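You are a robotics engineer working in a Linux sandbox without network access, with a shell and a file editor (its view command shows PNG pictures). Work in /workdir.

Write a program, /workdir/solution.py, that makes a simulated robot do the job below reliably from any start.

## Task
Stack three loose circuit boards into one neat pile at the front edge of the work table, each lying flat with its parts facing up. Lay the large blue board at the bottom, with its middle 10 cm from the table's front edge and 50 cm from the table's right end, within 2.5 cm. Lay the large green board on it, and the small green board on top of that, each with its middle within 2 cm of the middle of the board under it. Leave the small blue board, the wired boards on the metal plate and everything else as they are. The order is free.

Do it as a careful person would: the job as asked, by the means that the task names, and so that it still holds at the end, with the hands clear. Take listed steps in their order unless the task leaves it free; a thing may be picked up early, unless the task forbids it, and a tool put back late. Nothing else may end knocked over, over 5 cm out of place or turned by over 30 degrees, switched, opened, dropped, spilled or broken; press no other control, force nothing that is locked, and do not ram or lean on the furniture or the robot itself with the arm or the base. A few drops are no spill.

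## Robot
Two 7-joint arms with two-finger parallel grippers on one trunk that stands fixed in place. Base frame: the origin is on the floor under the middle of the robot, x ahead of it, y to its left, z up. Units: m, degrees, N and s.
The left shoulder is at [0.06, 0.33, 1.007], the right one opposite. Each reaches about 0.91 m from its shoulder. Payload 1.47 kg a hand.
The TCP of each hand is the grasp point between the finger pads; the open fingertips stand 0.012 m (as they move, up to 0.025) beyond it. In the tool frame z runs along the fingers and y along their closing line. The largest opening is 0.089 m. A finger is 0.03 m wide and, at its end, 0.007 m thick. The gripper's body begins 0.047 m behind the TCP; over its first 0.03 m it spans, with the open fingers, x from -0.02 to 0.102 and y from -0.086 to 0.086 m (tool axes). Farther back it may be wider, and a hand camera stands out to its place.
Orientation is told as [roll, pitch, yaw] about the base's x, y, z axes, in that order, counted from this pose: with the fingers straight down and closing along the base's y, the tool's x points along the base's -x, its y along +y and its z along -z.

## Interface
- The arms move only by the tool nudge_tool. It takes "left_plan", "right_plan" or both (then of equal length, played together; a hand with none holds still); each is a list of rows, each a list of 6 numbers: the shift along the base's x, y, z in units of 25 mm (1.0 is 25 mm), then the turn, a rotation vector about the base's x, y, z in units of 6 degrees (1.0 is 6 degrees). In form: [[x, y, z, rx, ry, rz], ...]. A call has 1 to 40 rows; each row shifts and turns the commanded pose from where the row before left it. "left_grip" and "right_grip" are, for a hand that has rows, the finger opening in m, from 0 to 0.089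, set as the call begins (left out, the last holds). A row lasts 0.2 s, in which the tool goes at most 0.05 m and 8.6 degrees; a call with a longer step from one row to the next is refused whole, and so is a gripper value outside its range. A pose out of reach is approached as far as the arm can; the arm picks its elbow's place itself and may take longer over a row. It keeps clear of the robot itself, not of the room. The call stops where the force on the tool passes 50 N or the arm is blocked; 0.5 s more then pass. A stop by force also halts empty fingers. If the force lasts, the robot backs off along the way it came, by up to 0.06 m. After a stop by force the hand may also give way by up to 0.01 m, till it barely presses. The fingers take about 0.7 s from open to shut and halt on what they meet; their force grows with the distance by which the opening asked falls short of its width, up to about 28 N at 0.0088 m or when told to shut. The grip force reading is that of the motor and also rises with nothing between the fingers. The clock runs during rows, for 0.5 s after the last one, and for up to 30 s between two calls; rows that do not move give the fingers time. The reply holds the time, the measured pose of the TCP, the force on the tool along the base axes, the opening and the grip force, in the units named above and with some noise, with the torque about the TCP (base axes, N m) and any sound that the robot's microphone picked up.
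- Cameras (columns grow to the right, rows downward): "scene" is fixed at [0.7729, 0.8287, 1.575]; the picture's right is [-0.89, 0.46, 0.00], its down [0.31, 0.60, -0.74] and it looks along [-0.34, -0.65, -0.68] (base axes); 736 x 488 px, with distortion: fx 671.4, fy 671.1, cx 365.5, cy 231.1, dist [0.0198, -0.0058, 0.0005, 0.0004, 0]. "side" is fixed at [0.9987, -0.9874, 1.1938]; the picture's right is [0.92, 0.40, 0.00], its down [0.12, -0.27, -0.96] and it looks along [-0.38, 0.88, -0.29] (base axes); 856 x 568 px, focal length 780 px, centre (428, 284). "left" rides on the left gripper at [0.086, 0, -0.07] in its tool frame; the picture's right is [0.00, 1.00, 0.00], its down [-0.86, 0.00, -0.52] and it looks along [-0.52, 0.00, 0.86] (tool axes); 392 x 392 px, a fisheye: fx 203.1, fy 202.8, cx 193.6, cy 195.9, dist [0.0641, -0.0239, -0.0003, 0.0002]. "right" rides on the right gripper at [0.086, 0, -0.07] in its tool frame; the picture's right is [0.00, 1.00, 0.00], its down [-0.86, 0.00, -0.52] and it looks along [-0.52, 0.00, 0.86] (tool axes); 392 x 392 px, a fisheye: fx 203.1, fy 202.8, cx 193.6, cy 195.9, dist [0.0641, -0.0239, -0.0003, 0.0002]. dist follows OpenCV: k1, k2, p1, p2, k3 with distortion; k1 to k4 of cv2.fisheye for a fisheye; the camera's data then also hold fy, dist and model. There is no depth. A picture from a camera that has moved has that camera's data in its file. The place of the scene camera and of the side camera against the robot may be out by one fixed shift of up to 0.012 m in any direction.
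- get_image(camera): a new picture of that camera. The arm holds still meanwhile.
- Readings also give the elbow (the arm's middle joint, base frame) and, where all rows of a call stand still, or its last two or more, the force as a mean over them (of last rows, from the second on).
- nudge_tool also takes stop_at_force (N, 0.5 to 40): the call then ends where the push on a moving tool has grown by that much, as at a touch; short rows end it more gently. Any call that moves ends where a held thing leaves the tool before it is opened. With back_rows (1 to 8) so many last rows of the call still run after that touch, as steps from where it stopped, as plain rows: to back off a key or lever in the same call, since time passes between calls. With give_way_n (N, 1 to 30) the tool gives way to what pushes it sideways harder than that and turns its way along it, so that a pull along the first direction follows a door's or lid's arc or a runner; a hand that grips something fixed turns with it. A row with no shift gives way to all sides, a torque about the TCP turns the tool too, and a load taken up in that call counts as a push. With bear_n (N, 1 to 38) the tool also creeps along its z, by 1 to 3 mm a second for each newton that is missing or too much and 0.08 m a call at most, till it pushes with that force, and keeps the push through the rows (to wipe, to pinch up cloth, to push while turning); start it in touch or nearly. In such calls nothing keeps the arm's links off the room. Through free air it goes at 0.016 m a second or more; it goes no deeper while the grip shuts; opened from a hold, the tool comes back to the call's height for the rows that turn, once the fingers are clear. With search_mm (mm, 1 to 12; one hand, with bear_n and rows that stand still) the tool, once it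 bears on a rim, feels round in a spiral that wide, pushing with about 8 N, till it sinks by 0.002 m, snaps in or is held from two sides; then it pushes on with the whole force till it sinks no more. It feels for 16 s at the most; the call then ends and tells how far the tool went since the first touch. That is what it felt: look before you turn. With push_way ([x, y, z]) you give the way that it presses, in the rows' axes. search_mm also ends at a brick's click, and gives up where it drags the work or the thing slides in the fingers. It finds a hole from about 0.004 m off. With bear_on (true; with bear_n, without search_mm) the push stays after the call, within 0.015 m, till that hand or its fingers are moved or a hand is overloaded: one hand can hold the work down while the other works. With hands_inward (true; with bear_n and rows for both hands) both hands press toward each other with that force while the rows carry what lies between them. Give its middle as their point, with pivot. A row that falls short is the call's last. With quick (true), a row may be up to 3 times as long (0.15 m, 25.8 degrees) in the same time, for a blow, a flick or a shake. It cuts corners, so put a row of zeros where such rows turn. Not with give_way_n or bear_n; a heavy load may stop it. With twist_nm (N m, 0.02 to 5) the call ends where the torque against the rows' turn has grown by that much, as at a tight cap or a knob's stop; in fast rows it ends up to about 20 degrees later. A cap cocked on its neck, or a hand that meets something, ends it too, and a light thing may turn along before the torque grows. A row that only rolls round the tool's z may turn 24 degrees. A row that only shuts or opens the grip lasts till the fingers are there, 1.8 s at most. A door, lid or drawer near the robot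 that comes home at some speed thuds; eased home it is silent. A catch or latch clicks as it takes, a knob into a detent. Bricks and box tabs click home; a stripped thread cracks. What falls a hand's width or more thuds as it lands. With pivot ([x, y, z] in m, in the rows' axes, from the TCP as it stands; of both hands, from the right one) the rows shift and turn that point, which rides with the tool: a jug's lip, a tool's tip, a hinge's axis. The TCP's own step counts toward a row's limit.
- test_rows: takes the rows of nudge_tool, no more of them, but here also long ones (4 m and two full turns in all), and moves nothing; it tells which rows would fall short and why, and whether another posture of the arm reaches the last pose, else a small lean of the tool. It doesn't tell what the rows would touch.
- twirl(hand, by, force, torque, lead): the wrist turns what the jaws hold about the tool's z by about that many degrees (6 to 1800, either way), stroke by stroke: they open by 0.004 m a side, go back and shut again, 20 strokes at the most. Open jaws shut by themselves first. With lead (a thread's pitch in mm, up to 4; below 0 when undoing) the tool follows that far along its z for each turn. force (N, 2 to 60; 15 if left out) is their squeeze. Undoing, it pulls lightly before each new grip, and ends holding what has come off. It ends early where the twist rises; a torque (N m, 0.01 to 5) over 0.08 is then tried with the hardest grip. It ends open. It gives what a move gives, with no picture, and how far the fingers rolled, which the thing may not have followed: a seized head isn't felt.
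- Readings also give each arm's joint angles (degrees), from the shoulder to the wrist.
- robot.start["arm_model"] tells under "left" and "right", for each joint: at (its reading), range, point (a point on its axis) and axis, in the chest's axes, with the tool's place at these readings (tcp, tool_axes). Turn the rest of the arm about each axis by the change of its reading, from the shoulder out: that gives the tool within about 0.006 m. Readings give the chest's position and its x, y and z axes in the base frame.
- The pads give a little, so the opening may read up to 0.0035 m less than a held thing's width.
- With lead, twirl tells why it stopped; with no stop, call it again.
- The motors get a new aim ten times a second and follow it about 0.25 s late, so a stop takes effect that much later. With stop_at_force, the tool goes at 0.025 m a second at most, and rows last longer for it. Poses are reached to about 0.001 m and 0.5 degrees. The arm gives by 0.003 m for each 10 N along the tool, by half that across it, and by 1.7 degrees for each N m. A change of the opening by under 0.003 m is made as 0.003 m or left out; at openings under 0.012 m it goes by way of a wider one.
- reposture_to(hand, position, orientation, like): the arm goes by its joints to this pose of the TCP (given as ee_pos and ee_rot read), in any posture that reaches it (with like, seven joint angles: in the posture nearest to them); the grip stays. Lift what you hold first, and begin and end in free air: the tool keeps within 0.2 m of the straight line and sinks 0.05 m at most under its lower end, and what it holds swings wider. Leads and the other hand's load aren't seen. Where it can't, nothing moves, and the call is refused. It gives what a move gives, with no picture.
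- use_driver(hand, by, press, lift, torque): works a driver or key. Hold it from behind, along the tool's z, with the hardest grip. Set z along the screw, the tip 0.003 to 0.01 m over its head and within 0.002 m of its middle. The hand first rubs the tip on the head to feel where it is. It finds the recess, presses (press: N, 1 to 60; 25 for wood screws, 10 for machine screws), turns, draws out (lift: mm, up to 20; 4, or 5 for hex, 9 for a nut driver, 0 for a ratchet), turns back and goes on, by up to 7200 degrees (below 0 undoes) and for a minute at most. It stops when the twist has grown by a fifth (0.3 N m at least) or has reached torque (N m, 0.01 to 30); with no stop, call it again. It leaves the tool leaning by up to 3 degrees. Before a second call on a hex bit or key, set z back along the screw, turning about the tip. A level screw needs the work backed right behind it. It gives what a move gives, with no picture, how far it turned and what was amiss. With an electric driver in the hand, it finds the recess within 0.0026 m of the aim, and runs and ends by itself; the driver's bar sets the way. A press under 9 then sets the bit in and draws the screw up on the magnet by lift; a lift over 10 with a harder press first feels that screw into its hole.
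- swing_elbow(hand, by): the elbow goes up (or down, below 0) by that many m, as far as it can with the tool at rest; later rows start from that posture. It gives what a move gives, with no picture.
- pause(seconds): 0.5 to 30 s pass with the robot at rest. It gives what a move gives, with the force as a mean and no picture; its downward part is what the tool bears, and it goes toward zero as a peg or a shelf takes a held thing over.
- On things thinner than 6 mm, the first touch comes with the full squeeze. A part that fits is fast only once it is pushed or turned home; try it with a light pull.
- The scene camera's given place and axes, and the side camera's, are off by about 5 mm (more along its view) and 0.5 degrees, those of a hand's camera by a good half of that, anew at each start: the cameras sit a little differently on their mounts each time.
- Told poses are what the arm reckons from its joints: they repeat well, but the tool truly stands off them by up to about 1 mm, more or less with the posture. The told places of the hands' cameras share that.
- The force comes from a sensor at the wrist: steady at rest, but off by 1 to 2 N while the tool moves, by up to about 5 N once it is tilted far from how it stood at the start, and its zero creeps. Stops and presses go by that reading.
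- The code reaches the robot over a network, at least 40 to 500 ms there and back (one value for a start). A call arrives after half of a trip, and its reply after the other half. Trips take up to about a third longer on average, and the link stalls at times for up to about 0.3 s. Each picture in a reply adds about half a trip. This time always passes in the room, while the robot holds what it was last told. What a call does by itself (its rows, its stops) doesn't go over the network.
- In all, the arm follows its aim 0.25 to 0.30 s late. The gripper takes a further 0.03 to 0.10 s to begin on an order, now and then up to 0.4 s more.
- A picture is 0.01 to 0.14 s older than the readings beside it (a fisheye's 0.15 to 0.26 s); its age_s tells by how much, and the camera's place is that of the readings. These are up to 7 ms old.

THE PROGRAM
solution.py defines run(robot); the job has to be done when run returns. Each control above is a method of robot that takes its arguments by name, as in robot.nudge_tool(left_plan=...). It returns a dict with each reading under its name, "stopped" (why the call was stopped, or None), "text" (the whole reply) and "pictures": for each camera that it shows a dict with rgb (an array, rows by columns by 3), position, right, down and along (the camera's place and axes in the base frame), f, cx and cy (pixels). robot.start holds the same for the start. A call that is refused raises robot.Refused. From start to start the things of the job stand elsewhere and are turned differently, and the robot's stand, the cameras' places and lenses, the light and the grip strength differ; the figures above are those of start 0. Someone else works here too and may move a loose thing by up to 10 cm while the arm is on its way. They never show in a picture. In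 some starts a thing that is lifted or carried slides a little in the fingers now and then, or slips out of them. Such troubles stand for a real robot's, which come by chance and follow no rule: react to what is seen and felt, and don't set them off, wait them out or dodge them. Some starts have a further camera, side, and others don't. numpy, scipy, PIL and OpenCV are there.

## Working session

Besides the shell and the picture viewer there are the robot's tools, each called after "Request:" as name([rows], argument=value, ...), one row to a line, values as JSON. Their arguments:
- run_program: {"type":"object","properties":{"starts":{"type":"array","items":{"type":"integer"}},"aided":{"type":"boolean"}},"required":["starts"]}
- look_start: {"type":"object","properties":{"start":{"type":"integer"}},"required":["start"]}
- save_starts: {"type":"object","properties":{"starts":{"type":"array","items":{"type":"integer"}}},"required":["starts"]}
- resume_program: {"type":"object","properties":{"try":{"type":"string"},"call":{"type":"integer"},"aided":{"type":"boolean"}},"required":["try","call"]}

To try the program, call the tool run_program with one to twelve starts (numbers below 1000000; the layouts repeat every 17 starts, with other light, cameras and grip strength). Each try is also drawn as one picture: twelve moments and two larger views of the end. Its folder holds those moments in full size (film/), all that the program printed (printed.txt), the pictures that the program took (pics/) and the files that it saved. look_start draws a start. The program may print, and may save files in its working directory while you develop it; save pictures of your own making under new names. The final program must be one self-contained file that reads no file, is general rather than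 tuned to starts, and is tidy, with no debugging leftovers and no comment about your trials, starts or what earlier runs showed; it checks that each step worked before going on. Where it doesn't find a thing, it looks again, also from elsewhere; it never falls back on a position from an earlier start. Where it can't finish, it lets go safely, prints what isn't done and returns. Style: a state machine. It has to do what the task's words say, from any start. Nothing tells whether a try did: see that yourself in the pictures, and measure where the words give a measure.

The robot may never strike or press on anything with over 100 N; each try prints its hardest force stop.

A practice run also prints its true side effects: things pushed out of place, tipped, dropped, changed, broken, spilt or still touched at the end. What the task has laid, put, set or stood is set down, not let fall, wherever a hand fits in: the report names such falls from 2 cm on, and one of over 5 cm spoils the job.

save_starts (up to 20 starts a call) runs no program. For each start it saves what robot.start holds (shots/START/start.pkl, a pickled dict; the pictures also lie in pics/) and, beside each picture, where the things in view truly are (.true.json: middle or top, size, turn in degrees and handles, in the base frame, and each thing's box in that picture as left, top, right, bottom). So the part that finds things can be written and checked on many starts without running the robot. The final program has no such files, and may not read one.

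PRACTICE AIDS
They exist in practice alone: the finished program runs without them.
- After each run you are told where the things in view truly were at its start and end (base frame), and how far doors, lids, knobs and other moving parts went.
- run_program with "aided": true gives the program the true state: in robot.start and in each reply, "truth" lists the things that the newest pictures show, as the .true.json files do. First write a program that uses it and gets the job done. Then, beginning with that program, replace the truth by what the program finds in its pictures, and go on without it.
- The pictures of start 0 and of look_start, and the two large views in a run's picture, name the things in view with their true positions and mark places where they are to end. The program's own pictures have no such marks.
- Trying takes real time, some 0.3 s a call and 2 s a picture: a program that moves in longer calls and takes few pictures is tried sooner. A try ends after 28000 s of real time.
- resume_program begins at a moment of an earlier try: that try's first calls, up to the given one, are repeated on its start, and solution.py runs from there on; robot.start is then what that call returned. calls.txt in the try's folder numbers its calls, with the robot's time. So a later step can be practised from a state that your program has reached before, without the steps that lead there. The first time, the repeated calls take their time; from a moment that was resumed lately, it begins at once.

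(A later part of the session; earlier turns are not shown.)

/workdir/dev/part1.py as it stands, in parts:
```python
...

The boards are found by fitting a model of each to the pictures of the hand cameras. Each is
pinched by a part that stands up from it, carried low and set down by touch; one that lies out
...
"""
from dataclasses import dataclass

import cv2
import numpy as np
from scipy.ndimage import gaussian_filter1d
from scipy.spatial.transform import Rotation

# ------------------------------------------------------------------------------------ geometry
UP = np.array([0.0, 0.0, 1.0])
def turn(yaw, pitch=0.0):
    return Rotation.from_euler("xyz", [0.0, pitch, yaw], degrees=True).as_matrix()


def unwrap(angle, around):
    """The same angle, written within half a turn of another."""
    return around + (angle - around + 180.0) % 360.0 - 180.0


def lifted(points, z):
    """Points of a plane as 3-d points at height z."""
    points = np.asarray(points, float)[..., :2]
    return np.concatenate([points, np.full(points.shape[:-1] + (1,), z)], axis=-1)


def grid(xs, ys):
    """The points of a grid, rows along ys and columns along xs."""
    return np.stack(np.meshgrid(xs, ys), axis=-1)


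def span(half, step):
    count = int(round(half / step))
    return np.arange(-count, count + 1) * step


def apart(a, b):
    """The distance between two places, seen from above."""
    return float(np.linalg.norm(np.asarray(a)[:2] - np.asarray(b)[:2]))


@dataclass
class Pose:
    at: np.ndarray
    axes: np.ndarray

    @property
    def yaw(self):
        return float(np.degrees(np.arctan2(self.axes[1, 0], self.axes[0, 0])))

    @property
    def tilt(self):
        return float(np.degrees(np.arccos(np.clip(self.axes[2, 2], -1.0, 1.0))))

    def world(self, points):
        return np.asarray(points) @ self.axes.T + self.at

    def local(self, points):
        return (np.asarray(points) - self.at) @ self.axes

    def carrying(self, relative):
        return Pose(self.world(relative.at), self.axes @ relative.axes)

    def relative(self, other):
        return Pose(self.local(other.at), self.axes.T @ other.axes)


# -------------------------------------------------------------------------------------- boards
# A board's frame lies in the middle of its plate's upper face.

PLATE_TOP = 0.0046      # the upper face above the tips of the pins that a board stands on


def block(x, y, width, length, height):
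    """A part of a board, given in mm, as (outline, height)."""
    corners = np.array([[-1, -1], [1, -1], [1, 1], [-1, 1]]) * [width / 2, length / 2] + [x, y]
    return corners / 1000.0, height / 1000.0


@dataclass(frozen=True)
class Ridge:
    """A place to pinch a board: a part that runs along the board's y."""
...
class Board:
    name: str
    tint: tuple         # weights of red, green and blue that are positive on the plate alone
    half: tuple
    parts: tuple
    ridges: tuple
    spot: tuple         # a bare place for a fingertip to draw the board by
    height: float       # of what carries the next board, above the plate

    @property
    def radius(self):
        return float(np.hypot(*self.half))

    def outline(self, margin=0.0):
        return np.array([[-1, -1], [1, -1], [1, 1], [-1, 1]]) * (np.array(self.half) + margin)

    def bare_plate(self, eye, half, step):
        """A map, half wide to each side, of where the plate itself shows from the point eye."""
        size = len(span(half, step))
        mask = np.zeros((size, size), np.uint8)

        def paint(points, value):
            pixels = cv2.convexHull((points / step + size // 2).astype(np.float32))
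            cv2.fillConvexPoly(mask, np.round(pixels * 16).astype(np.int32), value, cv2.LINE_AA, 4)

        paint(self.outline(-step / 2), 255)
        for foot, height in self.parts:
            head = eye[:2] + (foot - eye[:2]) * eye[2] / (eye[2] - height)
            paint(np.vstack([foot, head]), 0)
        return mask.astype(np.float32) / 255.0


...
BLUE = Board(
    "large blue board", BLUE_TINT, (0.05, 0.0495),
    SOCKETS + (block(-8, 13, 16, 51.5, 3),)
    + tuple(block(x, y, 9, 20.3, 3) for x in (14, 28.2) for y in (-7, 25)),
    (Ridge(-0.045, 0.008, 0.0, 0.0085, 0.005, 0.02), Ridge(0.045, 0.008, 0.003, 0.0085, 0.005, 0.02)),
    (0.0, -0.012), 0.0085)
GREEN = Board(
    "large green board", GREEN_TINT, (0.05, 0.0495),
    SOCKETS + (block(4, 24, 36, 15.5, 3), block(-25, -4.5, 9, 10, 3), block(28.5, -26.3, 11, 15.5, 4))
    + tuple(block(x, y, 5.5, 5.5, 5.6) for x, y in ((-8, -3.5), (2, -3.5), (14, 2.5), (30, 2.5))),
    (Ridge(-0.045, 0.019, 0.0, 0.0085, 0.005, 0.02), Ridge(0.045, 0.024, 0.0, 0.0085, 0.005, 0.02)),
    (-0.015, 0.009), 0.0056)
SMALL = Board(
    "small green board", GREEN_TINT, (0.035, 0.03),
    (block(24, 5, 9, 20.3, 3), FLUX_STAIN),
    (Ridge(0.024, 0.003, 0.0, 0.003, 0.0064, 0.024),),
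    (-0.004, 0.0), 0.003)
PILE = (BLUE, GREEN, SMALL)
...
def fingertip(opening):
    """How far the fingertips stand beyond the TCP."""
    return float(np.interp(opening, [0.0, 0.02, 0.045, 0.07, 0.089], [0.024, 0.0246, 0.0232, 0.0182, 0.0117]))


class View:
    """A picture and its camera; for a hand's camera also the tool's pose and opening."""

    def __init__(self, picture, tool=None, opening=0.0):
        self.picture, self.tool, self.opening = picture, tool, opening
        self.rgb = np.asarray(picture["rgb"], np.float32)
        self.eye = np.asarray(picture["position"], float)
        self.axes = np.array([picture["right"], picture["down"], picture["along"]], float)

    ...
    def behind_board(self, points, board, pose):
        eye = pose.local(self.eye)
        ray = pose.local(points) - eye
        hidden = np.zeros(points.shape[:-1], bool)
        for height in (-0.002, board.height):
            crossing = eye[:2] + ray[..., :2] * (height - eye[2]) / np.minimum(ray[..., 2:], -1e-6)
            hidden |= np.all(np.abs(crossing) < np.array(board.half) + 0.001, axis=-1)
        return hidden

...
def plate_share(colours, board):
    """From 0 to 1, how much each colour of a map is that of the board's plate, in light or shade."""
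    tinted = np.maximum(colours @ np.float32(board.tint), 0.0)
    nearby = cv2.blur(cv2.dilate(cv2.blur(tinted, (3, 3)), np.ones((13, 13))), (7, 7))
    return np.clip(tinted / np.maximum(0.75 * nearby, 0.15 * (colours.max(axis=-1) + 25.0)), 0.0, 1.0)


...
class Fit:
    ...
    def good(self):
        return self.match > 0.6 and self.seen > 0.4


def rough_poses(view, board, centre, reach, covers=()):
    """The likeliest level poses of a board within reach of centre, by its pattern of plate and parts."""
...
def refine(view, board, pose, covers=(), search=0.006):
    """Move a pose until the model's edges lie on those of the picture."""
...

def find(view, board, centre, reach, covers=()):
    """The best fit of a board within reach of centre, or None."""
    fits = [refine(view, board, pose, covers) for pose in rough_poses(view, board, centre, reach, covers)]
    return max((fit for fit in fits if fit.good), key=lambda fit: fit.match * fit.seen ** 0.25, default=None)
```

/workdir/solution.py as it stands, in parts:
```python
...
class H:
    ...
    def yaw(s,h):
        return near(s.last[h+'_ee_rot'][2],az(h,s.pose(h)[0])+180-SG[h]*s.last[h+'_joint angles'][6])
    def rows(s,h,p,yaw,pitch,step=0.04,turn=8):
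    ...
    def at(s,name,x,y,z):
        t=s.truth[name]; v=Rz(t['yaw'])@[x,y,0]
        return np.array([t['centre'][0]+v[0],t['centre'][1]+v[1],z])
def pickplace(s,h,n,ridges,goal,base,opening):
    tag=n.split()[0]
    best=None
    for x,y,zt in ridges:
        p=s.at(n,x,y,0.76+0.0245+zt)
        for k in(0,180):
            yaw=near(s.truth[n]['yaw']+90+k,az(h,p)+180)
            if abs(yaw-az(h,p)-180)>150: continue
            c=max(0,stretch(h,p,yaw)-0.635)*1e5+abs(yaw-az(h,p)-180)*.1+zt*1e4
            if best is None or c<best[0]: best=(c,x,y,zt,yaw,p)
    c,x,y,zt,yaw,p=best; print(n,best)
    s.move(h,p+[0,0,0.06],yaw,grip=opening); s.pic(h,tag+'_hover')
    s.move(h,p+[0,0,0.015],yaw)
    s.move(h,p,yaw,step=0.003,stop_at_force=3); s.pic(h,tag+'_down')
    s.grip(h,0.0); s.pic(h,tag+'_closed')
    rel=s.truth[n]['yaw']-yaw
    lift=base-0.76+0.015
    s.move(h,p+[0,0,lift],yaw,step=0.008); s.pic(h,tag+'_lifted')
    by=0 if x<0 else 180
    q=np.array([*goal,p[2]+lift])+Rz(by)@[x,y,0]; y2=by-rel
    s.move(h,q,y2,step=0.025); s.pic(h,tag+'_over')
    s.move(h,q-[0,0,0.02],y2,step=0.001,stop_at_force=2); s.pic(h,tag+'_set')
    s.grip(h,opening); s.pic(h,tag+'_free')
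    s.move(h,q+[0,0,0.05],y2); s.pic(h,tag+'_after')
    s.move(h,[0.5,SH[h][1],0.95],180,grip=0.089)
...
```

```bash
cd /workdir; python - <<'EOF'
s=open('dev/part1.py').read()
s=s.replace('''from dataclasses import dataclass

import cv2
import numpy as np
from scipy.ndimage import gaussian_filter1d
from scipy.spatial.transform import Rotation
''','''from collections import Counter
from dataclasses import dataclass
from enum import Enum, auto
from itertools import product

import cv2
import numpy as np
from scipy.ndimage import gaussian_filter1d
from scipy.sparse import coo_matrix
from scipy.sparse.csgraph import dijkstra
from scipy.spatial.transform import Rotation


class Trouble(Exception):
    """A step did not go as it should."""

''')
s=s.replace('''@dataclass
class Pose:''','''def rectangle(half_x, half_y):
    return np.array([[-1, -1], [1, -1], [1, 1], [-1, 1]]) * np.array([half_x, half_y])


def overlap(first, second):
    """The middle of what two convex outlines share, seen from above, or None."""
    area, corners = cv2.intersectConvexConvex(np.float32(first[:, :2] * 1000), np.float32(second[:, :2] * 1000))
    return corners.reshape(-1, 2).mean(axis=0) / 1000 if area > 1.0 else None


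@dataclass
class Pose:''')
s=s.replace('''        return Pose(self.local(other.at), self.axes.T @ other.axes)
''','''        return Pose(self.local(other.at), self.axes.T @ other.axes)

    def inverse(self):
        return Pose(-self.at @ self.axes, self.axes.T)

    def raised(self, height):
        return Pose(self.at + height * UP, self.axes)

    def levelled(self):
        """The pose without a tilt that is too small to be measured well."""
        return Pose(self.at, turn(self.yaw)) if self.tilt < 3.0 else self

    def height_at(self, place):
        """The height of the pose's own x-y plane over a place."""
        return self.at[2] - (place[:2] - self.at[:2]) @ self.axes[:2, 2] / self.axes[2, 2]
''')
s=s.replace('''    corners = np.array([[-1, -1], [1, -1], [1, 1], [-1, 1]]) * [width / 2, length / 2] + [x, y]
    return corners / 1000.0, height / 1000.0''','''    return (rectangle(width / 2, length / 2) + [x, y]) / 1000.0, height / 1000.0''')
s=s.replace('''    def outline(self, margin=0.0):
        return np.array([[-1, -1], [1, -1], [1, 1], [-1, 1]]) * (np.array(self.half) + margin)
''','''    @property
    def top(self):
        return max(height for _, height in self.parts)

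    def outline(self, pose, margin=0.0):
        return pose.world(lifted(rectangle(self.half[0] + margin, self.half[1] + margin), 0.0))
''')
s=s.replace("paint(self.outline(-step / 2), 255)","paint(rectangle(self.half[0] - step / 2, self.half[1] - step / 2), 255)")
s=s.replace('''    height: float       # of what carries the next board, above the plate
''','''    seat: tuple         # the middle of the parts that carry the next board, and their height
''')
s=s.replace("(0.0, -0.012), 0.0085)","(0.004, 0.009), (0.0, 0.0, 0.0085))").replace("(-0.015, 0.009), 0.0056)","(-0.015, 0.009), (0.005, -0.001, 0.0056))").replace("(-0.004, 0.0), 0.003)","(-0.004, 0.0), (0.0, 0.0, 0.003))")
s=s.replace("for height in (-0.002, board.height):","for height in (-0.002, board.top):")
s=s.replace("(Ridge(0.024, 0.003, 0.0, 0.003, 0.0064, 0.024),)","(Ridge(0.024, 0.003, 0.0, 0.003, 0.0064, 0.02),)")
s=s.replace('''    def __init__(self, picture, tool=None, opening=0.0):''','''    def __init__(self, picture, tool=None, opening=0.0, shift=0.0):''').replace('''np.asarray(picture["position"], float)''','''np.asarray(picture["position"], float) + shift''')
s=s.replace("self.match > 0.6 and","self.match > 0.66 and")
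a=s.index("def find(")
s=s[:a]+'''def find(view, board, centre, reach, covers=()):
    """The pose of a board within reach of centre, or None."""
    fits = [refine(view, board, pose, covers) for pose in rough_poses(view, board, centre, reach, covers)]
    best = max((fit for fit in fits if fit.good), key=lambda fit: fit.match * fit.seen ** 0.25, default=None)
    return best and best.pose


def track(view, board, pose, covers=()):
    """The pose of a board that is still about where it was, or None."""
    fit = refine(view, board, pose, covers)
    return fit.pose if fit.good else find(view, board, pose.at, 0.03, covers)


def stray_plate(view, board, pose, covers):
    """The middle of any plate that shows beside the place where a covered board should be, or None."""
    step = 0.002
    points = lifted(grid(span(0.085, step), span(0.085, step)), 0.0)
    colours, seen = view.colours(pose.world(points), covers)
    beside = np.any(np.abs(points[..., :2]) > np.array(board.half) + 0.008, axis=-1)
    stray = seen & beside & (plate_share(colours, board) > 0.8)
    return pose.world(points[stray].mean(axis=0)) if stray.sum() * step ** 2 > 3e-4 else None


def paleness(colours):
    """Low on the table's strongly coloured wood, higher on the floor and on most things."""
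    return np.log((colours[..., 2] + 6.0) / (colours[..., 0] + 6.0))


def find_edge(views, guess, depth, length):
    """A frame on an edge of the table, x pointing inwards, if two views agree on one near the guess."""
    across, along, slants = span(depth, 0.002), span(length, 0.005), span(15.0, 0.25)
    points = guess.world(lifted(grid(across, along), 0.0))
    columns = np.arange(len(across)) + np.round(
        -np.tan(np.radians(slants))[:, None, None] * along[:, None] / 0.002).astype(int)
    votes = []
    for view in views:
        colours, seen = view.colours(points)
        seen &= across < guess.local(view.eye)[0] + 0.02
        seen = cv2.erode(seen.astype(np.uint8), np.ones((1, 9)), borderValue=0)
        fall = -gaussian_filter1d(paleness(colours), 2.0, axis=1, order=1)
        vote = np.tanh(fall / 0.15) * seen * 0.005
        votes.append(vote[np.arange(len(along))[:, None], np.clip(columns, 0, len(across) - 1)].sum(axis=1))
    slant, offset = np.unravel_index(np.argmax(sum(votes)), votes[0].shape)
    if sum(vote[slant, offset] > 0.04 for vote in votes) < 2:
        return None
    return guess.carrying(Pose(np.array([across[offset], 0.0, 0.0]), turn(slants[slant])))
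'''
open('dev/part1.py','w').write(s)
EOF
cat > dev/part2.py <<'EOF'


# --------------------------------------------------------------------------------------- table

USUAL_TABLE_HEIGHT = 0.75       # a first guess, till a board has been seen from close by
PILE_PLACE = (0.10, 0.50)       # from the front edge and from the right end


class Table:
    """The work table, with a map of where it has been seen bare."""
    CELL = 0.005

    def __init__(self, corner):
        self.corner = corner
        cells = grid(np.arange(-0.05, 0.6, self.CELL), np.arange(-0.05, 1.1, self.CELL))
        self.points = corner.world(lifted(cells, 0.0))
        self.inside = np.all(cells > 0.005, axis=-1)
        self.bare = np.zeros(self.inside.shape, bool)
        self.site = corner.carrying(Pose(lifted(PILE_PLACE, PLATE_TOP), np.eye(3)))

    def cells(self, points):
        """Column and row of the map at these points."""
        return np.round((self.corner.local(points) - self.corner.local(self.points[0, 0]))[..., :2] / self.CELL).astype(np.int32)

    def area(self, outline):
        return cv2.fillConvexPoly(np.zeros(self.bare.shape, np.uint8), self.cells(outline), 1) > 0

    def note_bare(self, view, outlines):
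        """Add to the map what has the table's colour in a view, and what lies under these outlines."""
        colours, seen = view.colours(self.points)
        seen &= self.inside
        if seen.sum() > 100:
            shade = np.dstack([paleness(colours), np.log((colours[..., 1] + 6.0) / (colours[..., 0] + 6.0))])
            wood = np.all(np.abs(shade - np.median(shade[seen], axis=0)) < [0.55, 0.2], axis=-1)
            self.bare |= seen & (cv2.medianBlur(wood.astype(np.uint8), 3) > 0)
        for outline in outlines:
            self.bare |= self.area(outline)

    def clutter(self, outline):
        """The share of an outline that has not been seen bare."""
        area = self.area(outline) & self.inside
        return float((area & ~self.bare).sum() / max(area.sum(), 1))

    def crowding(self, footprint, obstacles):
        """For each cell, how much would be in the way of a footprint laid around it."""
        blocked = np.where(self.inside, ~self.bare, 10.0)
        for outline in obstacles:
            blocked[self.area(outline)] = 10.0
        corners = self.cells(footprint) - self.cells(footprint.mean(axis=0))
        half = np.abs(corners).max()
        kernel = cv2.fillConvexPoly(np.zeros((2 * half + 1, 2 * half + 1)), corners + half, 1.0)
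        return np.maximum(cv2.filter2D(blocked, -1, kernel, borderType=cv2.BORDER_REPLICATE), 0.0)

    def routes(self, start, toll):
        """The cost of sliding from start to each cell, and each cell's forerunner on that way."""
        index = np.arange(toll.size).reshape(toll.shape)
        pairs = [(index[:, :-1], index[:, 1:], 1.0), (index[:-1], index[1:], 1.0),
                 (index[:-1, :-1], index[1:, 1:], 1.414), (index[:-1, 1:], index[1:, :-1], 1.414)]
        tails, heads = (np.concatenate([pair[end].ravel() for pair in pairs]) for end in (0, 1))
        lengths = np.concatenate([np.full(pair[0].size, pair[2]) for pair in pairs])
        graph = coo_matrix((lengths * (1.0 + toll.flat[tails] + toll.flat[heads]), (tails, heads)), (toll.size,) * 2)
        column, row = np.clip(self.cells(start), 0, np.array(toll.shape[::-1]) - 1)
        return dijkstra(graph, directed=False, indices=index[row, column], return_predecessors=True)


# ---------------------------------------------------------------------------------------- arms

DOWN = np.diag([-1.0, 1.0, -1.0])       # the tool's axes at roll, pitch and yaw 0
WIDE_OPEN = 0.089
SHUT_TIP = np.array([-0.015, 0.0, 0.024])       # the lower corner of the shut fingers when they lean


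def tool_pose(at, heading, lean=0.0):
    """A pose of the tool with its camera towards heading, the fingers leaning out the same way."""
    return Pose(np.asarray(at, float), turn(heading + 180.0, lean) @ DOWN)


class Arm:
    def __init__(self, robot, side):
        self.robot, self.side, self.readings = robot, side, robot.start
        self.sign = 1.0 if side == "left" else -1.0
        self.shoulder = np.add(robot.start["chest position"], robot.start["arm_model"][side]["point"][0])
        self.rest = tool_pose(self.shoulder + [0.38, self.sign * 0.07, -0.02], 0.0)
        self.camera_shift = None

    @property
    def pose(self):
        angles = Rotation.from_euler("xyz", self.readings[self.side + "_ee_rot"], degrees=True)
        return Pose(np.array(self.readings[self.side + "_ee_pos"]), angles.as_matrix() @ DOWN)

    @property
    def opening(self):
        return self.readings[self.side + "_width"]

    def bearing(self, place):
        return float(np.degrees(np.arctan2(place[1] - self.shoulder[1], place[0] - self.shoulder[0])))

    def twist(self, pose):
        """How far the wrist is turned from having its camera point away from the shoulder."""
        return unwrap(pose.yaw - self.bearing(pose.at), 0.0)

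    def reaches(self, pose, spare=0.0):
        flange_to_shoulder = self.shoulder - pose.world([0.0, 0.0, -0.2468])
        along = flange_to_shoulder @ pose.axes[:, 2]
        aside = np.linalg.norm(flange_to_shoulder - along * pose.axes[:, 2]) - 0.076
        return np.hypot(along, aside) < 0.64 - spare and abs(self.twist(pose)) < 145.0

    def overlook(self, place, height):
        """A pose from which the camera looks down on a place, from as near as the arm gets."""
        heading = self.bearing(place)
        poses = [tool_pose(place + turn(heading) @ [-short, 0.0, height], heading, 31.0)
                 for short in np.arange(0.08, 0.4, 0.01)]
        return next((pose for pose in poses if self.reaches(pose, 0.01)), poses[-1])

    def fingertip_on(self, point):
        """The most upright pose that sets the tip of the leaning, shut fingers on a point, or None."""
        for lean in (40.0, 45.0, 50.0, 55.0, 60.0):
            axes = tool_pose(point, self.bearing(point), lean).axes
            if self.reaches(Pose(point - axes @ SHUT_TIP, axes)):
                return Pose(point - axes @ SHUT_TIP, axes)
        return None

    def look(self):
        picture = self.robot.get_image(camera=self.side)["pictures"][self.side]
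        shift = 0.0 if self.camera_shift is None else self.pose.axes @ self.camera_shift
        return View(picture, self.pose, self.opening, shift)

    def play(self, steps, opening=None, touch=None):
        """Run rows of shifts and turns; why they were stopped, or None."""
        rows = (np.asarray(steps, float) / [0.025, 0.025, 0.025, 6.0, 6.0, 6.0]).tolist()
        for first in range(0, len(rows), 40):
            call = {self.side + "_plan": rows[first:first + 40], self.side + "_grip": opening, "stop_at_force": touch}
            self.readings = self.robot.nudge_tool(**{key: value for key, value in call.items() if value is not None})
            if self.readings["stopped"]:
                break
        return self.readings["stopped"]

    def steps_to(self, target, stride):
        start = self.pose
        first, last = (Rotation.from_matrix(pose.axes @ DOWN).as_euler("xyz", degrees=True) for pose in (start, target))
        wrist = self.sign * self.readings[self.side + "_joint angles"][6]
        first[2] = unwrap(first[2], self.bearing(start.at) + 180.0 + wrist)
        last[2] = unwrap(last[2], self.bearing(target.at) + 180.0)
        count = int(max(np.linalg.norm(target.at - start.at) / stride, np.abs(last - first).sum() / 8.0)) + 1
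        turns = Rotation.from_euler("xyz", np.linspace(first, last, count + 1), degrees=True)
        return np.hstack([np.tile((target.at - start.at) / count, (count, 1)),
                          (turns[1:] * turns[:-1].inv()).as_rotvec(degrees=True)])

    def move(self, target, opening=None, stride=0.035, touch=None):
        """Go straight to a pose and check that the tool got there."""
        stopped = self.play(np.vstack([self.steps_to(target, stride), np.zeros((1, 6))]), opening, touch)
        miss = target.relative(self.pose)
        if stopped or np.linalg.norm(miss.at) > 0.008 or Rotation.from_matrix(miss.axes).magnitude() > 0.08:
            raise Trouble(stopped or f"the {self.side} hand fell short of its pose")

    def rise_to(self, height):
        if self.pose.at[2] < height - 0.005:
            self.play(self.steps_to(self.pose.raised(height - self.pose.at[2]), 0.012))

    def feel_down_to(self, height, force):
        """Creep down until the tool touches something; whether it did."""
        depth = max(self.pose.at[2] - height, 0.002)
        return bool(self.play(self.steps_to(self.pose.raised(-depth), 0.001), touch=force))

    def grip(self, opening):
        self.play(np.zeros((1, 6)), opening)


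# ------------------------------------------------------------------------------- state machine

class State(Enum):
    SURVEY = auto()
    DECIDE = auto()
    SEARCH = auto()
    CALIBRATE = auto()
    MEASURE_TABLE = auto()
    INSPECT = auto()
    DRAW = auto()
    PICK = auto()
    CARRY = auto()
    SET_DOWN = auto()
    RECOVER = auto()
    FINISH = auto()


@dataclass
class Plan:
    """How to take a board and where to lay it."""
    arm: Arm
    ridge: Ridge
    hold: Pose          # the tool in the board's frame
    target: Pose


class Stacker:
    MOST_STEPS = 160
    MOST_TROUBLES = 12

    def __init__(self, robot):
        self.robot = robot
        self.arms = [Arm(robot, "left"), Arm(robot, "right")]
        self.busy = self.arms[0]            # the arm that may be away from its rest
        self.table = None
        self.table_height = USUAL_TABLE_HEIGHT
        self.poses = {}                     # where each board was last seen
        self.fresh = set()                  # boards seen from close by since anything was touched
        self.board = BLUE                   # the board being worked on
        self.parking = False                # whether that board only has to get out of the way
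        self.plan = None
        self.holding = False
        self.placings = Counter()
        self.troubles = 0

    def run(self):
        state = State.SURVEY
        for _ in range(self.MOST_STEPS):
            if state is State.FINISH:
                break
            try:
                state = getattr(self, state.name.lower())()
            except (Trouble, self.robot.Refused) as trouble:
                print(f"{state.name}, {self.board.name}: {trouble}")
                self.troubles += 1
                state = State.RECOVER if self.troubles <= self.MOST_TROUBLES else State.FINISH
        self.finish()

    # ---- states

    def survey(self):
        for arm in self.arms:
            arm.move(arm.rest, WIDE_OPEN)
        view = self.scene_view()
        for board in PILE:
            self.look_far(view, board, lifted((0.75, 0.0), self.table_height), 0.6)
        return State.DECIDE

    def decide(self):
        if not self.poses:
            return State.SEARCH
        if any(arm.camera_shift is None for arm in self.arms):
            return State.CALIBRATE
        if self.table is None:
            return State.MEASURE_TABLE
        due = next((board for board in PILE if not self.in_place(board)), None)
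        if due is None:
            self.board = SMALL
            return State.FINISH if SMALL in self.fresh else State.INSPECT
        self.board, self.parking = self.first_to_move(due)
        if self.board not in self.poses:
            return State.SEARCH
        if self.board not in self.fresh:
            return State.INSPECT
        self.plan = self.plan_move(self.poses[self.board], self.targets())
        return State.PICK if self.plan else State.DRAW

    def search(self):
        """Look for the board from one place after another."""
        for distance, aside, arm in product((0.68, 0.9), (-0.2, 0.05), self.arms):
            place = lifted(arm.shoulder + [distance, arm.sign * aside, 0.0], self.table_height)
            self.travel(arm, arm.overlook(place, 0.22), WIDE_OPEN)
            if self.look_far(arm.look(), self.board, place, 0.35):
                return State.DECIDE
        self.move_to_rest()
        if self.look_far(self.scene_view(), self.board, lifted((0.75, 0.0), self.table_height), 0.6):
            return State.DECIDE
        print(f"The {self.board.name} is nowhere to be seen.")
        return State.FINISH

    def calibrate(self):
        """Find how far a hand's camera sits off its told place, from two opposite views of a board."""
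        arm = next(arm for arm in self.arms if arm.camera_shift is None)
        self.board = min(self.poses, key=lambda board: apart(self.poses[board].at, arm.shoulder))
        place = self.poses[self.board].at
        heading, distance = arm.bearing(place), min(apart(place, arm.shoulder) - 0.08, 0.66)
        spot = lifted(arm.shoulder + turn(heading) @ [distance, 0.0, 0.0], place[2] + 0.11)
        sightings = []
        for twist in (-90.0, 90.0):
            self.travel(arm, tool_pose(spot, heading + twist), 0.0)
            if not self.look_close(arm.look(), self.board):
                del self.poses[self.board]
                return State.SEARCH
            sightings.append((arm.pose.axes, self.poses[self.board].at))
        (first_axes, first), (second_axes, second) = sightings
        if apart(first, second) > 0.016:
            raise Trouble("it has moved between two looks")
        arm.camera_shift = np.append(np.linalg.solve((first_axes - second_axes)[:2, :2], (second - first)[:2]), 0.0)
        self.poses[self.board].at = first + first_axes @ arm.camera_shift
        self.table_height = (first[2] + second[2]) / 2 - PLATE_TOP
        return State.DECIDE

    def measure_table(self):
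        """Find the front edge and the right end, each in two views from above the table."""
        left, right = self.arms
        views = []
        for arm, x, y in ((left, 0.6, 0.25), (right, 0.6, -0.3), (right, 0.62, -0.45),
                          (right, 0.68, -0.38), (right, 0.52, -0.55), (right, 0.52, -0.15)):
            self.travel(arm, tool_pose((x, y, self.table_height + 0.2), 0.0, 12.0), WIDE_OPEN)
            views.append(arm.look())
            front = find_edge(views, Pose(lifted((0.55, 0.0), self.table_height), np.eye(3)), 0.3, 0.5)
            end = front and find_edge(views, front.carrying(Pose(np.array([0.12, -0.5, 0.0]), turn(90.0))), 0.35, 0.11)
            if end:
                self.table = Table(Pose(front.world([0.0, front.local(end.at)[1], 0.0]), front.axes))
                for view in views:
                    self.table.note_bare(view, [])
                print(f"The pile's place is at {self.table.site.at[:2].round(3)}.")
                return State.DECIDE
        print("The table's front edge and right end are nowhere to be seen.")
        return State.FINISH

    def inspect(self):
        """Look at the board, and at the others around it, from close by."""
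        for height, aside in ((0.11, 0.0), (0.13, 0.05), (0.13, -0.05)):
            place = self.poses[self.board].at + [0.0, aside, 0.0]
            arm = self.nearest_arm(place)
            self.travel(arm, arm.overlook(place, height), WIDE_OPEN)
            view = arm.look()
            if self.look_close(view, self.board):
                self.fresh.add(self.board)
                if apart(self.poses[self.board].at, place) > 0.06:
                    self.fresh.remove(self.board)
                self.look_around(view)
                return State.DECIDE
        del self.poses[self.board]
        return State.SEARCH

    def draw(self):
        """Slide the board under a fingertip to where it can be picked up."""
        arm = self.nearest_arm(self.poses[self.board].at)
        spot = self.drawing_spot(arm)
        touch = arm.fingertip_on(self.poses[self.board].world(spot))
        route = self.drawing_route(arm, touch)
        self.fresh.clear()
        self.travel(arm, touch.raised(0.06), 0.0)
        arm.move(touch.raised(0.016), touch=6.0)
        if not arm.feel_down_to(touch.at[2] - 0.008, 3.0):
            raise Trouble("the fingertip found nothing")
        self.follow(arm)
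        if apart(self.poses[self.board].world(spot), arm.pose.world(SHUT_TIP)) > 0.012:
            raise Trouble("it is no longer under the fingertip")
        shifts = np.vstack([-0.0015 * UP, np.zeros(3), np.diff(route, axis=0)])
        start = arm.pose.at
        arm.play(np.hstack([shifts[:2], np.zeros((2, 3))]))
        stopped = arm.play(np.hstack([shifts[2:], np.zeros((len(shifts) - 2, 3))]), touch=12.0)
        self.poses[self.board].at += lifted(arm.pose.at - start, 0.0)
        if stopped:
            raise Trouble("it has met something")
        print(f"Drew the {self.board.name} by {apart(arm.pose.at, start):.2f} m.")
        return State.INSPECT

    def pick(self):
        """Come down astride the ridge till the fingertips touch, and pinch it."""
        arm, ridge = self.plan.arm, self.plan.ridge
        self.fresh.clear()
        self.travel(arm, self.grasp_pose().raised(0.05), ridge.opening)
        self.follow(arm)
        grasp = self.grasp_pose()
        arm.move(grasp.raised(0.015))
        if not arm.feel_down_to(grasp.at[2] - 0.008, 2.5):
            raise Trouble("the fingertips found nothing")
        self.follow(arm)
        along, across, _ = arm.pose.local(self.grasp_pose().at)
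        if abs(along) > 0.008 or abs(across) > (ridge.opening - ridge.width) / 2:
            raise Trouble("its ridge is not between the fingers")
        arm.play([np.append(0.0005 * UP, np.zeros(3))])
        arm.grip(0.0)
        self.holding = True
        self.check_grip()
        return State.CARRY

    def carry(self):
        """Lift the board just clear of the others and bring it over its place, turning it last."""
        arm, start = self.plan.arm, self.poses[self.board]
        self.plan.hold = start.levelled().relative(arm.pose)
        self.carry_to(Pose(start.at, turn(start.yaw)))
        way = self.plan.target.at - start.at
        if np.linalg.norm(way) > 0.17:
            halt = self.plan.target.at - 0.14 * way / np.linalg.norm(way)
            self.carry_to(Pose(halt, turn(start.yaw + arm.bearing(halt) - arm.bearing(start.at))))
        view = self.carry_to(self.plan.target)
        if not self.parking:
            self.look_around(view)
            if not all(self.in_place(board) for board in PILE[:PILE.index(self.board)]):
                print(f"The pile has moved; putting the {self.board.name} back.")
                self.plan.target = start
                self.carry_to(start)
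        return State.SET_DOWN

    def set_down(self):
        arm, target = self.plan.arm, self.plan.target
        above = target.carrying(self.plan.hold)
        arm.move(above.raised(max(0.008, arm.pose.at[2] - above.at[2] - 0.01)), stride=0.006)
        self.let_go(above.at[2])
        self.placings[self.board] += not self.parking
        print(f"Laid the {self.board.name} down at {self.poses[self.board].at[:2].round(3)}.")
        return State.INSPECT

    def recover(self):
        if self.holding:
            self.let_go(self.busy.pose.at[2])
        self.busy.rise_to(self.table_height + 0.1)
        self.fresh.clear()
        return State.INSPECT if self.table and self.board in self.poses else State.DECIDE

    def finish(self):
        try:
            if self.holding:
                self.let_go(self.busy.pose.at[2])
            self.move_to_rest()
        except (Trouble, self.robot.Refused) as trouble:
            print(f"The hands could not go back to rest: {trouble}")
        undone = [board.name for board in PILE if self.table is None or not self.in_place(board, strict=False)]
        print(f"Not in place: {', '.join(undone)}." if undone else "The three boards are stacked.")

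    # ---- seeing

    def scene_view(self):
        return View(self.robot.get_image(camera="scene")["pictures"]["scene"])

    def look_far(self, view, board, centre, reach):
        pose = find(view, board, centre + PLATE_TOP * UP, reach)
        if pose:
            self.poses[board] = pose
        return pose

    def look_close(self, view, board):
        """Find a board near its last place, at whatever height it has come to lie."""
        last, covers = self.poses[board], self.covers(board)
        pose = track(view, board, last, covers)
        for height in (last.at[2], *(self.table_height + np.array([PLATE_TOP, 0.016, 0.028]))):
            pose = pose or find(view, board, lifted(last.at, height), 0.15, covers)
        if pose:
            self.poses[board] = pose
        return pose

    def look_around(self, view):
        """Bring the other boards that show in a view up to date."""
        for board in sorted(set(self.poses) - {self.board}, key=lambda board: -self.poses[board].at[2]):
            last, covers = self.poses[board], self.covers(board)
            if apart(last.at, self.poses[self.board].at) > 0.15:
                continue
            pose = track(view, board, last, covers)
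            stray = stray_plate(view, board, last, covers) if covers and not pose else None
            if pose:
                self.poses[board] = pose
            elif stray is not None:
                last.at = last.at + (stray - last.at) / 2
        if self.table:
            self.table.note_bare(view, [board.outline(self.poses[board], 0.004) for board in self.fresh])

    def follow(self, arm):
        """Check from the hand's present place that the board is still where it was."""
        last = self.poses[self.board]
        pose = track(arm.look(), self.board, last)
        if pose is None or apart(pose.at, last.at) > 0.012 or abs(unwrap(pose.yaw - last.yaw, 0.0)) > 10.0:
            raise Trouble("it is no longer where it was")
        self.poses[self.board] = pose

    # ---- planning

    def lies_on(self, upper, lower):
        if upper is lower or upper not in self.poses or lower not in self.poses:
            return False
        shared = overlap(upper.outline(self.poses[upper], -0.002), lower.outline(self.poses[lower], -0.002))
        return shared is not None and self.poses[upper].height_at(shared) > self.poses[lower].height_at(shared)

    def covers(self, board):
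        return [(other, self.poses[other]) for other in PILE if self.lies_on(other, board)]

    def in_place(self, board, strict=True):
        """Whether a board lies flat where it belongs; with a margin to spare while that is worth a try."""
        level = PILE.index(board)
        if board not in self.poses or any(self.lies_on(board, other) for other in PILE[level:]):
            return False
        if level > 0 and not self.lies_on(board, PILE[level - 1]):
            return False
        below = self.poses[PILE[level - 1]] if level > 0 else self.table.site
        strict = strict and self.placings[board] < 3 and not any(self.lies_on(other, board) for other in PILE)
        distance, tilt = (0.011, 6.0) if strict else (0.017, 12.0)
        return apart(self.poses[board].at, below.at) < distance and self.poses[board].tilt < tilt

    def first_to_move(self, due):
        """The board to move so that the due one gets to its place, and whether it is only in the way."""
        site = BLUE.outline(self.table.site, 0.015)
        intruders = [board for board in PILE[PILE.index(due) + 1:]
                     if board in self.poses and overlap(board.outline(self.poses[board]), site) is not None]
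        board = intruders[0] if intruders else due
        for _ in PILE:
            board = next((other for other in PILE if self.lies_on(other, board)), board)
        return board, bool(intruders) or board is not due

    def others(self, margin=0.0):
        return [board.outline(pose, margin) for board, pose in self.poses.items() if board is not self.board]

    def targets(self):
        """The poses in which the board may be laid down, each with a cost."""
        if self.parking:
            pose = self.poses[self.board]
            crowding = self.table.crowding(self.board.outline(pose, 0.025),
                                           self.others() + [BLUE.outline(self.table.site, 0.02)])
            places, costs = self.table.points[::5, ::5].reshape(-1, 3), crowding[::5, ::5].ravel()
            return [(Pose(place + PLATE_TOP * UP, turn(pose.yaw + by)), cost / 5 + 10 * apart(place, pose.at))
                    for place, cost in zip(places, costs) if cost < 20 for by in (0.0, 180.0)]
        if self.board is BLUE:
            seat, turns = self.table.site, {0.0: 0.0, 180.0: 0.0, 90.0: 3.0, 270.0: 3.0}
        else:
            base = PILE[PILE.index(self.board) - 1]
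            seat = Pose(self.poses[base].world(base.seat) + PLATE_TOP * UP, turn(self.poses[base].yaw))
            turns = {0.0: 0.0, 180.0: 0.5} if self.board is GREEN else {90.0: 0.0, 270.0: 0.0}
        return [(seat.carrying(Pose(np.zeros(3), turn(by))), cost) for by, cost in turns.items()]

    def plan_move(self, pose, targets, spare=0.0):
        """The easiest way for one arm to take the board at that pose to one of the targets, or None."""
        neighbours = [board.outline(self.poses[board]) for board in self.poses
                      if board is not self.board and (spare or not self.lies_on(self.board, board))]
        options = []
        for arm, ridge, side in product(self.arms, self.board.ridges, (90.0, -90.0)):
            hold = Pose(np.array([ridge.x, ridge.y, ridge.floor + fingertip(ridge.opening)]), turn(side) @ DOWN)
            grasp = pose.levelled().carrying(hold)
            if not (arm.reaches(grasp, spare) and arm.reaches(grasp.raised(0.05), spare)):
                continue
            fingers = grasp.world(lifted(rectangle(0.018 + spare, ridge.opening / 2 + 0.013 + spare), 0.0))
            if any(overlap(fingers, outline) is not None for outline in neighbours):
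                continue
            body = grasp.world(lifted(rectangle(0.065, 0.05) + [0.045, 0.0], 0.0))
            effort = 3.0 * self.table.clutter(body) + 200.0 * ridge.floor + 5.0 * apart(grasp.at, arm.shoulder)
            for target, cost in targets:
                release = target.carrying(hold)
                if arm.reaches(release) and arm.reaches(release.raised(0.03)):
                    turning = abs(arm.twist(release) - arm.twist(grasp)) + abs(arm.twist(grasp)) / 2
                    options.append((cost + effort + turning / 150.0, Plan(arm, ridge, hold, target)))
        return min(options, key=lambda option: option[0])[1] if options else None

    def grasp_pose(self):
        return self.poses[self.board].levelled().carrying(self.plan.hold)

    def drawing_spot(self, arm):
        """The point of the board to set the fingertip on: its usual spot, or one nearer to the arm."""
        pose = self.poses[self.board]
        toward = lifted(pose.local(arm.shoulder), 0.0)
        for nearer in np.arange(0.0, min(self.board.half) - 0.007, 0.005):
            spot = lifted(self.board.spot, 0.0) + nearer * toward / np.linalg.norm(toward)
            if arm.fingertip_on(pose.world(spot)):
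                return spot
        raise Trouble("it lies out of reach")

    def drawing_route(self, arm, touch):
        """The cheapest way for the board's middle, round what is in the way, to a place to pick it from."""
        pose, targets = self.poses[self.board], self.targets()
        points = self.table.points.reshape(-1, 3)
        crowding = self.table.crowding(self.board.outline(pose, 0.01), self.others())
        distances = np.linalg.norm((self.table.points - arm.shoulder)[..., :2], axis=-1)
        too_far = distances > max(apart(pose.at, arm.shoulder) + 0.005, 0.8)
        costs, before = self.table.routes(pose.at, 0.1 * crowding + 100.0 * too_far)
        in_the_way = [] if self.board is BLUE else [BLUE.outline(self.table.site, 0.015)]
        costs += 2.0 * self.table.crowding(self.board.outline(pose, 0.015), self.others() + in_the_way).ravel()
        for cell in np.argsort(costs)[:6000:2]:
            if before[cell] >= 0 and self.plan_move(Pose(lifted(points[cell], pose.at[2]), pose.axes), targets, 0.012):
                route = [cell]
                while before[route[-1]] >= 0:
                    route.append(before[route[-1]])
                return gaussian_filter1d(points[route[::-1]], 1.5, axis=0, mode="nearest")
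        raise Trouble("there is no free way to draw it along")

    # ---- moving

    def nearest_arm(self, place):
        return min(self.arms, key=lambda arm: apart(place, arm.shoulder) - 0.05 * (arm is self.busy))

    def travel(self, arm, pose, opening):
        """Bring an empty hand to a pose above the table, with the other one at rest."""
        if arm is not self.busy:
            self.move_to_rest()
            self.busy = arm
        arm.rise_to(self.table_height + 0.08)
        arm.move(pose, opening)

    def move_to_rest(self):
        self.travel(self.busy, self.busy.rest, WIDE_OPEN)

    def check_grip(self):
        if not 0.002 < self.plan.arm.opening < 0.014:
            self.holding = False
            raise Trouble("it is not in the fingers")

    def carry_to(self, pose):
        """Bring the held board above a pose, clear of the others, and see how it sits in the fingers."""
        arm = self.plan.arm
        tops = [other.outline(self.poses[other])[:, 2].max() + other.top for other in self.poses if other is not self.board]
        height = max(tops + [self.table_height + 0.01]) + 0.008 + PLATE_TOP
        try:
            arm.move(Pose(lifted(pose.at, height), pose.axes).carrying(self.plan.hold), stride=0.015)
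        finally:
            self.poses[self.board] = arm.pose.carrying(self.plan.hold.inverse())
            self.check_grip()
        view = arm.look()
        seen = track(view, self.board, self.poses[self.board])
        if seen:
            self.poses[self.board] = seen
            self.plan.hold = seen.levelled().relative(arm.pose)
        return view

    def let_go(self, expected):
        """Lower the held board till it rests on something, about at the tool's expected height, and open."""
        arm = self.plan.arm
        lowest = self.table_height + fingertip(0.0) - 0.004
        if arm.feel_down_to(lowest, 2.0) and arm.pose.at[2] > expected + 0.004:
            arm.feel_down_to(lowest, 2.5)
        self.poses[self.board] = arm.pose.carrying(self.plan.hold.inverse())
        arm.grip(self.plan.ridge.opening)
        self.holding = False
        arm.rise_to(arm.pose.at[2] + 0.05)


def run(robot):
    Stacker(robot).run()
EOF
cat > dev/debug.py <<'EOF'


# ======== DEBUG
import pickle as _pk
_T={}; _N={'video board':BLUE,'sound board':GREEN,'serial board':SMALL}; _cnt=[0]; _S=[None]; _state=['']
class _R:
    def __init__(s,r): s.r=r; s.start=r.start; s.Refused=r.Refused; s.note(r.start)
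    def note(s,rep):
        for t in rep.get('truth',[]) or []: _T[t['name']]=t
        return rep
    def nudge_tool(s,**k):
        rep=s.note(s.r.nudge_tool(**k)); h='left' if 'left_plan' in k else 'right'
        if _VERBOSE or (rep['stopped'] and 'as much as was asked' not in rep['stopped']): print('   ',round(rep['time_s'],1),h[0],len(k[h+'_plan']),rep[h+'_ee_pos'],rep[h+'_ee_rot'],rep[h+'_ft_force'],rep[h+'_width'],[round(v) for v in rep[h+'_joint angles']],(rep['stopped'] or '')[:120])
        return rep
    def __getattr__(s,n):
        f=getattr(s.r,n); return lambda **k: s.note(f(**k))
_VERBOSE=False
_look=Arm.look
def _look2(s):
    v=_look(s); _cnt[0]+=1; S=_S[0]
    _pk.dump(dict(pic=v.picture,truth=dict(_T),last={k:x for k,x in s.readings.items() if k not in('pictures','truth')},shift=s.camera_shift,
        poses={b.name:(p.at.copy(),p.axes.copy()) for b,p in S.poses.items()},board=S.board.name,height=S.table_height),open(f'p{_cnt[0]:02d}_{s.side}_{_state[0]}.pkl','wb'))
    return v
Arm.look=_look2
def _wrap(name):
    f=getattr(Stacker,name)
    def g(s):
        _S[0]=s; _state[0]=name
        try: return f(s)
        finally:
            if name!='decide':
                out=''
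                for n,b in _N.items():
                    if b in s.poses and (b is s.board or name=='finish'):
                        p=s.poses[b]; out+=' %s %s y%.0f t%.1f'%(n[:3],p.at.round(3),p.yaw,p.tilt)
                        if n in _T: t=_T[n]; out+=' | err %s true t%s z%s'%(np.round(1e3*(p.at[:2]-t['centre'][:2])),t['tilt'],t['foot_top_z'])
                if name=='calibrate': out+=' shift %s h %.4f'%([None if a.camera_shift is None else np.round(1e3*a.camera_shift[:2],1).tolist() for a in s.arms],s.table_height)
                print('  [%s %s p%d %.0fs]'%(name,s.busy.side[0],_cnt[0],s.busy.readings['time_s'])+out)
    setattr(Stacker,name,g)
for _s in State: _wrap(_s.name.lower())
def run(robot):
    Stacker(_R(robot)).run()
EOF
cat > build.sh <<'EOF'
#!/bin/bash
cd /workdir; cat dev/part1.py dev/part2.py "$@" > solution.py; python -c "import solution"
EOF
chmod +x build.sh; ./build.sh dev/debug.py; python - <<'EOF'
import sys; sys.path[:0]=['/workdir','/workdir/dev']
import glob,time
from part1 import *
from t_hand import view
vs=[view(f)[0] for f in sorted(glob.glob('runs/003_start14/p0[12]*.pkl'))]
t=time.time()
f=find_edge(vs,Pose(lifted((0.55,0),0.76),np.eye(3)),0.3,0.5); print(f.at,f.yaw,time.time()-t)
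e=find_edge([vs[1],vs[1]],f.carrying(Pose(np.array([0.12,-0.5,0]),turn(90))),0.35,0.11); print(e)
EOF
```

```text
[0.598 0.    0.76 ] 0.0 0.15154743194580078
Pose(at=array([ 0.718, -0.5  ,  0.76 ]), axes=array([[ 0.01745241, -0.9998477 ,  0.        ],
       [ 0.9998477 ,  0.01745241,  0.        ],
       [ 0.        ,  0.        ,  1.        ]]))
```

Request:
run_program(starts=[0,14], aided=true)

```text
start 0: the program ran to its end; ended at 202 s after 106 calls; force stops 0; side effects: none; picture: runs/006_start0/film.png
truly, at the start (base frame, m): video board middle [0.716, 0.29, 0.767], turned 121.0 degrees; work table middle [0.994, 0.4, 0.38], turned -90.0 degrees; sound board middle [0.722, -0.168, 0.767], turned -107.0 degrees; serial board middle [0.8, -0.02, 0.764], turned -80.0 degrees
truly, at the end (base frame, m): video board middle [0.646, 0.053, 0.767], turned 179.0 degrees; work table middle [0.994, 0.4, 0.38], turned -90.0 degrees; sound board middle [0.649, 0.054, 0.779], turned 178.0 degrees; serial board middle [0.643, 0.056, 0.786], turned -92.0 degrees
 vid [0.716 0.29  0.762] y121 t0.4 | err [-0. -0.] true t0 z[0.76, 0.773]
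  [pick l p10 62s] vid [0.716 0.29  0.762] y121 t0.7 | err [ 6. 77.] true t0 z[0.76, 0.773]
PICK, large blue board: it is no longer where it was
  [recover l p10 65s] vid [0.716 0.29  0.762] y121 t0.7 | err [ 6. 77.] true t0 z[0.76, 0.773]
  [inspect l p11 68s] vid [0.71  0.214 0.762] y125 t0.5 | err [0. 1.] true t0 z[0.76, 0.773]
  [inspect l p12 70s] vid [0.71  0.213 0.763] y125 t0.5 | err [0. 0.] true t0 z[0.76, 0.773]
  [pick l p14 81s] vid [0.709 0.213 0.762] y125 t0.4 | err [-2. -0.] true t0 z[0.76, 0.773]
  [carry l p17 88s] vid [0.648 0.052 0.784] y180 t0.5 | err [-1. -1.] true t0 z[0.782, 0.796]
Laid the large blue board down at [0.648 0.052].
  [set_down l p17 96s] vid [0.648 0.052 0.761] y180 t0.2 | err [ 2. -1.] true t0 z[0.76, 0.773]
  [inspect l p18 101s] vid [0.646 0.054 0.762] y179 t0.5 | err [-0.  1.] true t0 z[0.76, 0.773]
  [inspect r p19 107s] sou [ 0.721 -0.167  0.762] y-107 t0.4 | err [-1.  1.] true t0 z[0.76, 0.773]
  [pick r p21 119s] sou [ 0.722 -0.167  0.763] y-107 t0.2 | err [-0. -0.] true t0 z[0.76, 0.773]
  [carry r p24 127s] sou [0.645 0.054 0.785] y179 t0.1 | err [-0. -1.] true t0 z[0.78, 0.794]
Laid the large green board down at [0.645 0.054].
  [set_down r p24 134s] sou [0.645 0.054 0.777] y179 t0.1 | err [-4.  0.] true t0 z[0.772, 0.786]
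  [inspect l p25 141s] sou [0.649 0.054 0.774] y179 t0.5 | err [-0.  0.] true t0 z[0.772, 0.786]
  [inspect l p26 144s] ser [ 0.8   -0.021  0.76 ] y-80 t1.0 | err [-0. -1.] true t0 z[0.76, 0.767]
Drew the small green board by 0.10 m.
  [draw l p27 159s] ser [ 0.72  -0.074  0.76 ] y-80 t0.2 | err [-5. -1.] true t0 z[0.76, 0.767]
  [inspect r p28 168s] ser [ 0.723 -0.074  0.76 ] y-80 t1.1 | err [-1.  0.] true t0 z[0.76, 0.767]
  [pick r p30 179s] ser [ 0.723 -0.073  0.763] y-80 t0.6 | err [-1.  0.] true t0 z[0.76, 0.767]
  [carry r p32 184s] ser [0.644 0.056 0.798] y-92 t1.7 | err [0. 1.] true t1 z[0.792, 0.8]
Laid the small green board down at [0.643 0.056].
  [set_down r p32 191s] ser [0.643 0.056 0.787] y-92 t0.0 | err [-0.  0.] true t0 z[0.782, 0.789]
  [inspect l p33 198s] ser [0.642 0.055 0.786] y-92 t1.1 | err [-1. -1.] true t0 z[0.782, 0.789]
The three boards are stacked.
  [finish l p33 202s] vid [0.646 0.054 0.762] y179 t0.5 | err [-0.  1.] true t0 z[0.76, 0.773] sou [0.648 0.055 0.774] y178 t1.5 | err [-1.  1.] true t0 z[0.772, 0.786] ser [0.642 0.055 0.786] y-92 t1.1 | err [-1. -1.] true t0 z[0.782, 0.789]

start 14: the program ran to its end; ended at 191 s after 114 calls; force stops 0; side effects: none; picture: runs/006_start14/film.png
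truly, at the start (base frame, m): video board middle [0.762, 0.221, 0.767], turned 87.0 degrees; work table middle [1.044, 0.35, 0.38], turned -90.0 degrees; sound board middle [0.768, -0.268, 0.767], turned -93.0 degrees; serial board middle [0.853, -0.003, 0.764], turned 89.0 degrees
truly, at the end (base frame, m): video board middle [0.701, -0.001, 0.767], turned 0.0 degrees; work table middle [1.044, 0.35, 0.38], turned -90.0 degrees; sound board middle [0.703, -0.002, 0.779], turned 0.0 degrees; serial board middle [0.853, -0.003, 0.764], turned 89.0 degrees
ser [ 0.854 -0.001  0.764] y89 t1.4 | err [1. 2.] true t0 z[0.76, 0.767]
DRAW, small green board: there is no free way to draw it along
  [recover r p34 174s] ser [ 0.854 -0.001  0.764] y89 t1.4 | err [1. 2.] true t0 z[0.76, 0.767]
  [inspect r p35 176s] ser [ 0.854 -0.001  0.764] y89 t1.3 | err [1. 2.] true t0 z[0.76, 0.767]
  [draw r p35 176s] ser [ 0.854 -0.001  0.764] y89 t1.3 | err [1. 2.] true t0 z[0.76, 0.767]
DRAW, small green board: there is no free way to draw it along
  [recover r p35 176s] ser [ 0.854 -0.001  0.764] y89 t1.3 | err [1. 2.] true t0 z[0.76, 0.767]
  [inspect r p36 178s] ser [ 0.854 -0.001  0.764] y89 t1.3 | err [1. 2.] true t0 z[0.76, 0.767]
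  [draw r p36 178s] ser [ 0.854 -0.001  0.764] y89 t1.3 | err [1. 2.] true t0 z[0.76, 0.767]
DRAW, small green board: there is no free way to draw it along
  [recover r p36 178s] ser [ 0.854 -0.001  0.764] y89 t1.3 | err [1. 2.] true t0 z[0.76, 0.767]
  [inspect r p37 180s] ser [ 0.854 -0.001  0.765] y89 t1.3 | err [1. 2.] true t0 z[0.76, 0.767]
  [draw r p37 180s] ser [ 0.854 -0.001  0.765] y89 t1.3 | err [1. 2.] true t0 z[0.76, 0.767]
DRAW, small green board: there is no free way to draw it along
  [recover r p37 180s] ser [ 0.854 -0.001  0.765] y89 t1.3 | err [1. 2.] true t0 z[0.76, 0.767]
  [inspect r p38 182s] ser [ 0.854 -0.001  0.764] y89 t1.4 | err [1. 2.] true t0 z[0.76, 0.767]
  [draw r p38 182s] ser [ 0.854 -0.001  0.764] y89 t1.4 | err [1. 2.] true t0 z[0.76, 0.767]
DRAW, small green board: there is no free way to draw it along
  [recover r p38 182s] ser [ 0.854 -0.001  0.764] y89 t1.4 | err [1. 2.] true t0 z[0.76, 0.767]
  [inspect r p39 184s] ser [ 0.854 -0.001  0.764] y89 t1.3 | err [1. 2.] true t0 z[0.76, 0.767]
  [draw r p39 184s] ser [ 0.854 -0.001  0.764] y89 t1.3 | err [1. 2.] true t0 z[0.76, 0.767]
DRAW, small green board: there is no free way to draw it along
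  [recover r p39 184s] ser [ 0.854 -0.001  0.764] y89 t1.3 | err [1. 2.] true t0 z[0.76, 0.767]
  [inspect r p40 186s] ser [ 0.854 -0.001  0.764] y89 t1.5 | err [1. 2.] true t0 z[0.76, 0.767]
  [draw r p40 186s] ser [ 0.854 -0.001  0.764] y89 t1.5 | err [1. 2.] true t0 z[0.76, 0.767]
DRAW, small green board: there is no free way to draw it along
Not in place: small green board.
  [finish r p40 191s] vid [0.699 0.    0.764] y-0 t0.8 | err [-2.  1.] true t0 z[0.76, 0.773] sou [ 0.703 -0.     0.779] y-0 t0.6 | err [-0.  2.] true t0 z[0.772, 0.786] ser [ 0.854 -0.001  0.764] y89 t1.5 | err [1. 2.] true t0 z[0.76, 0.767]
```

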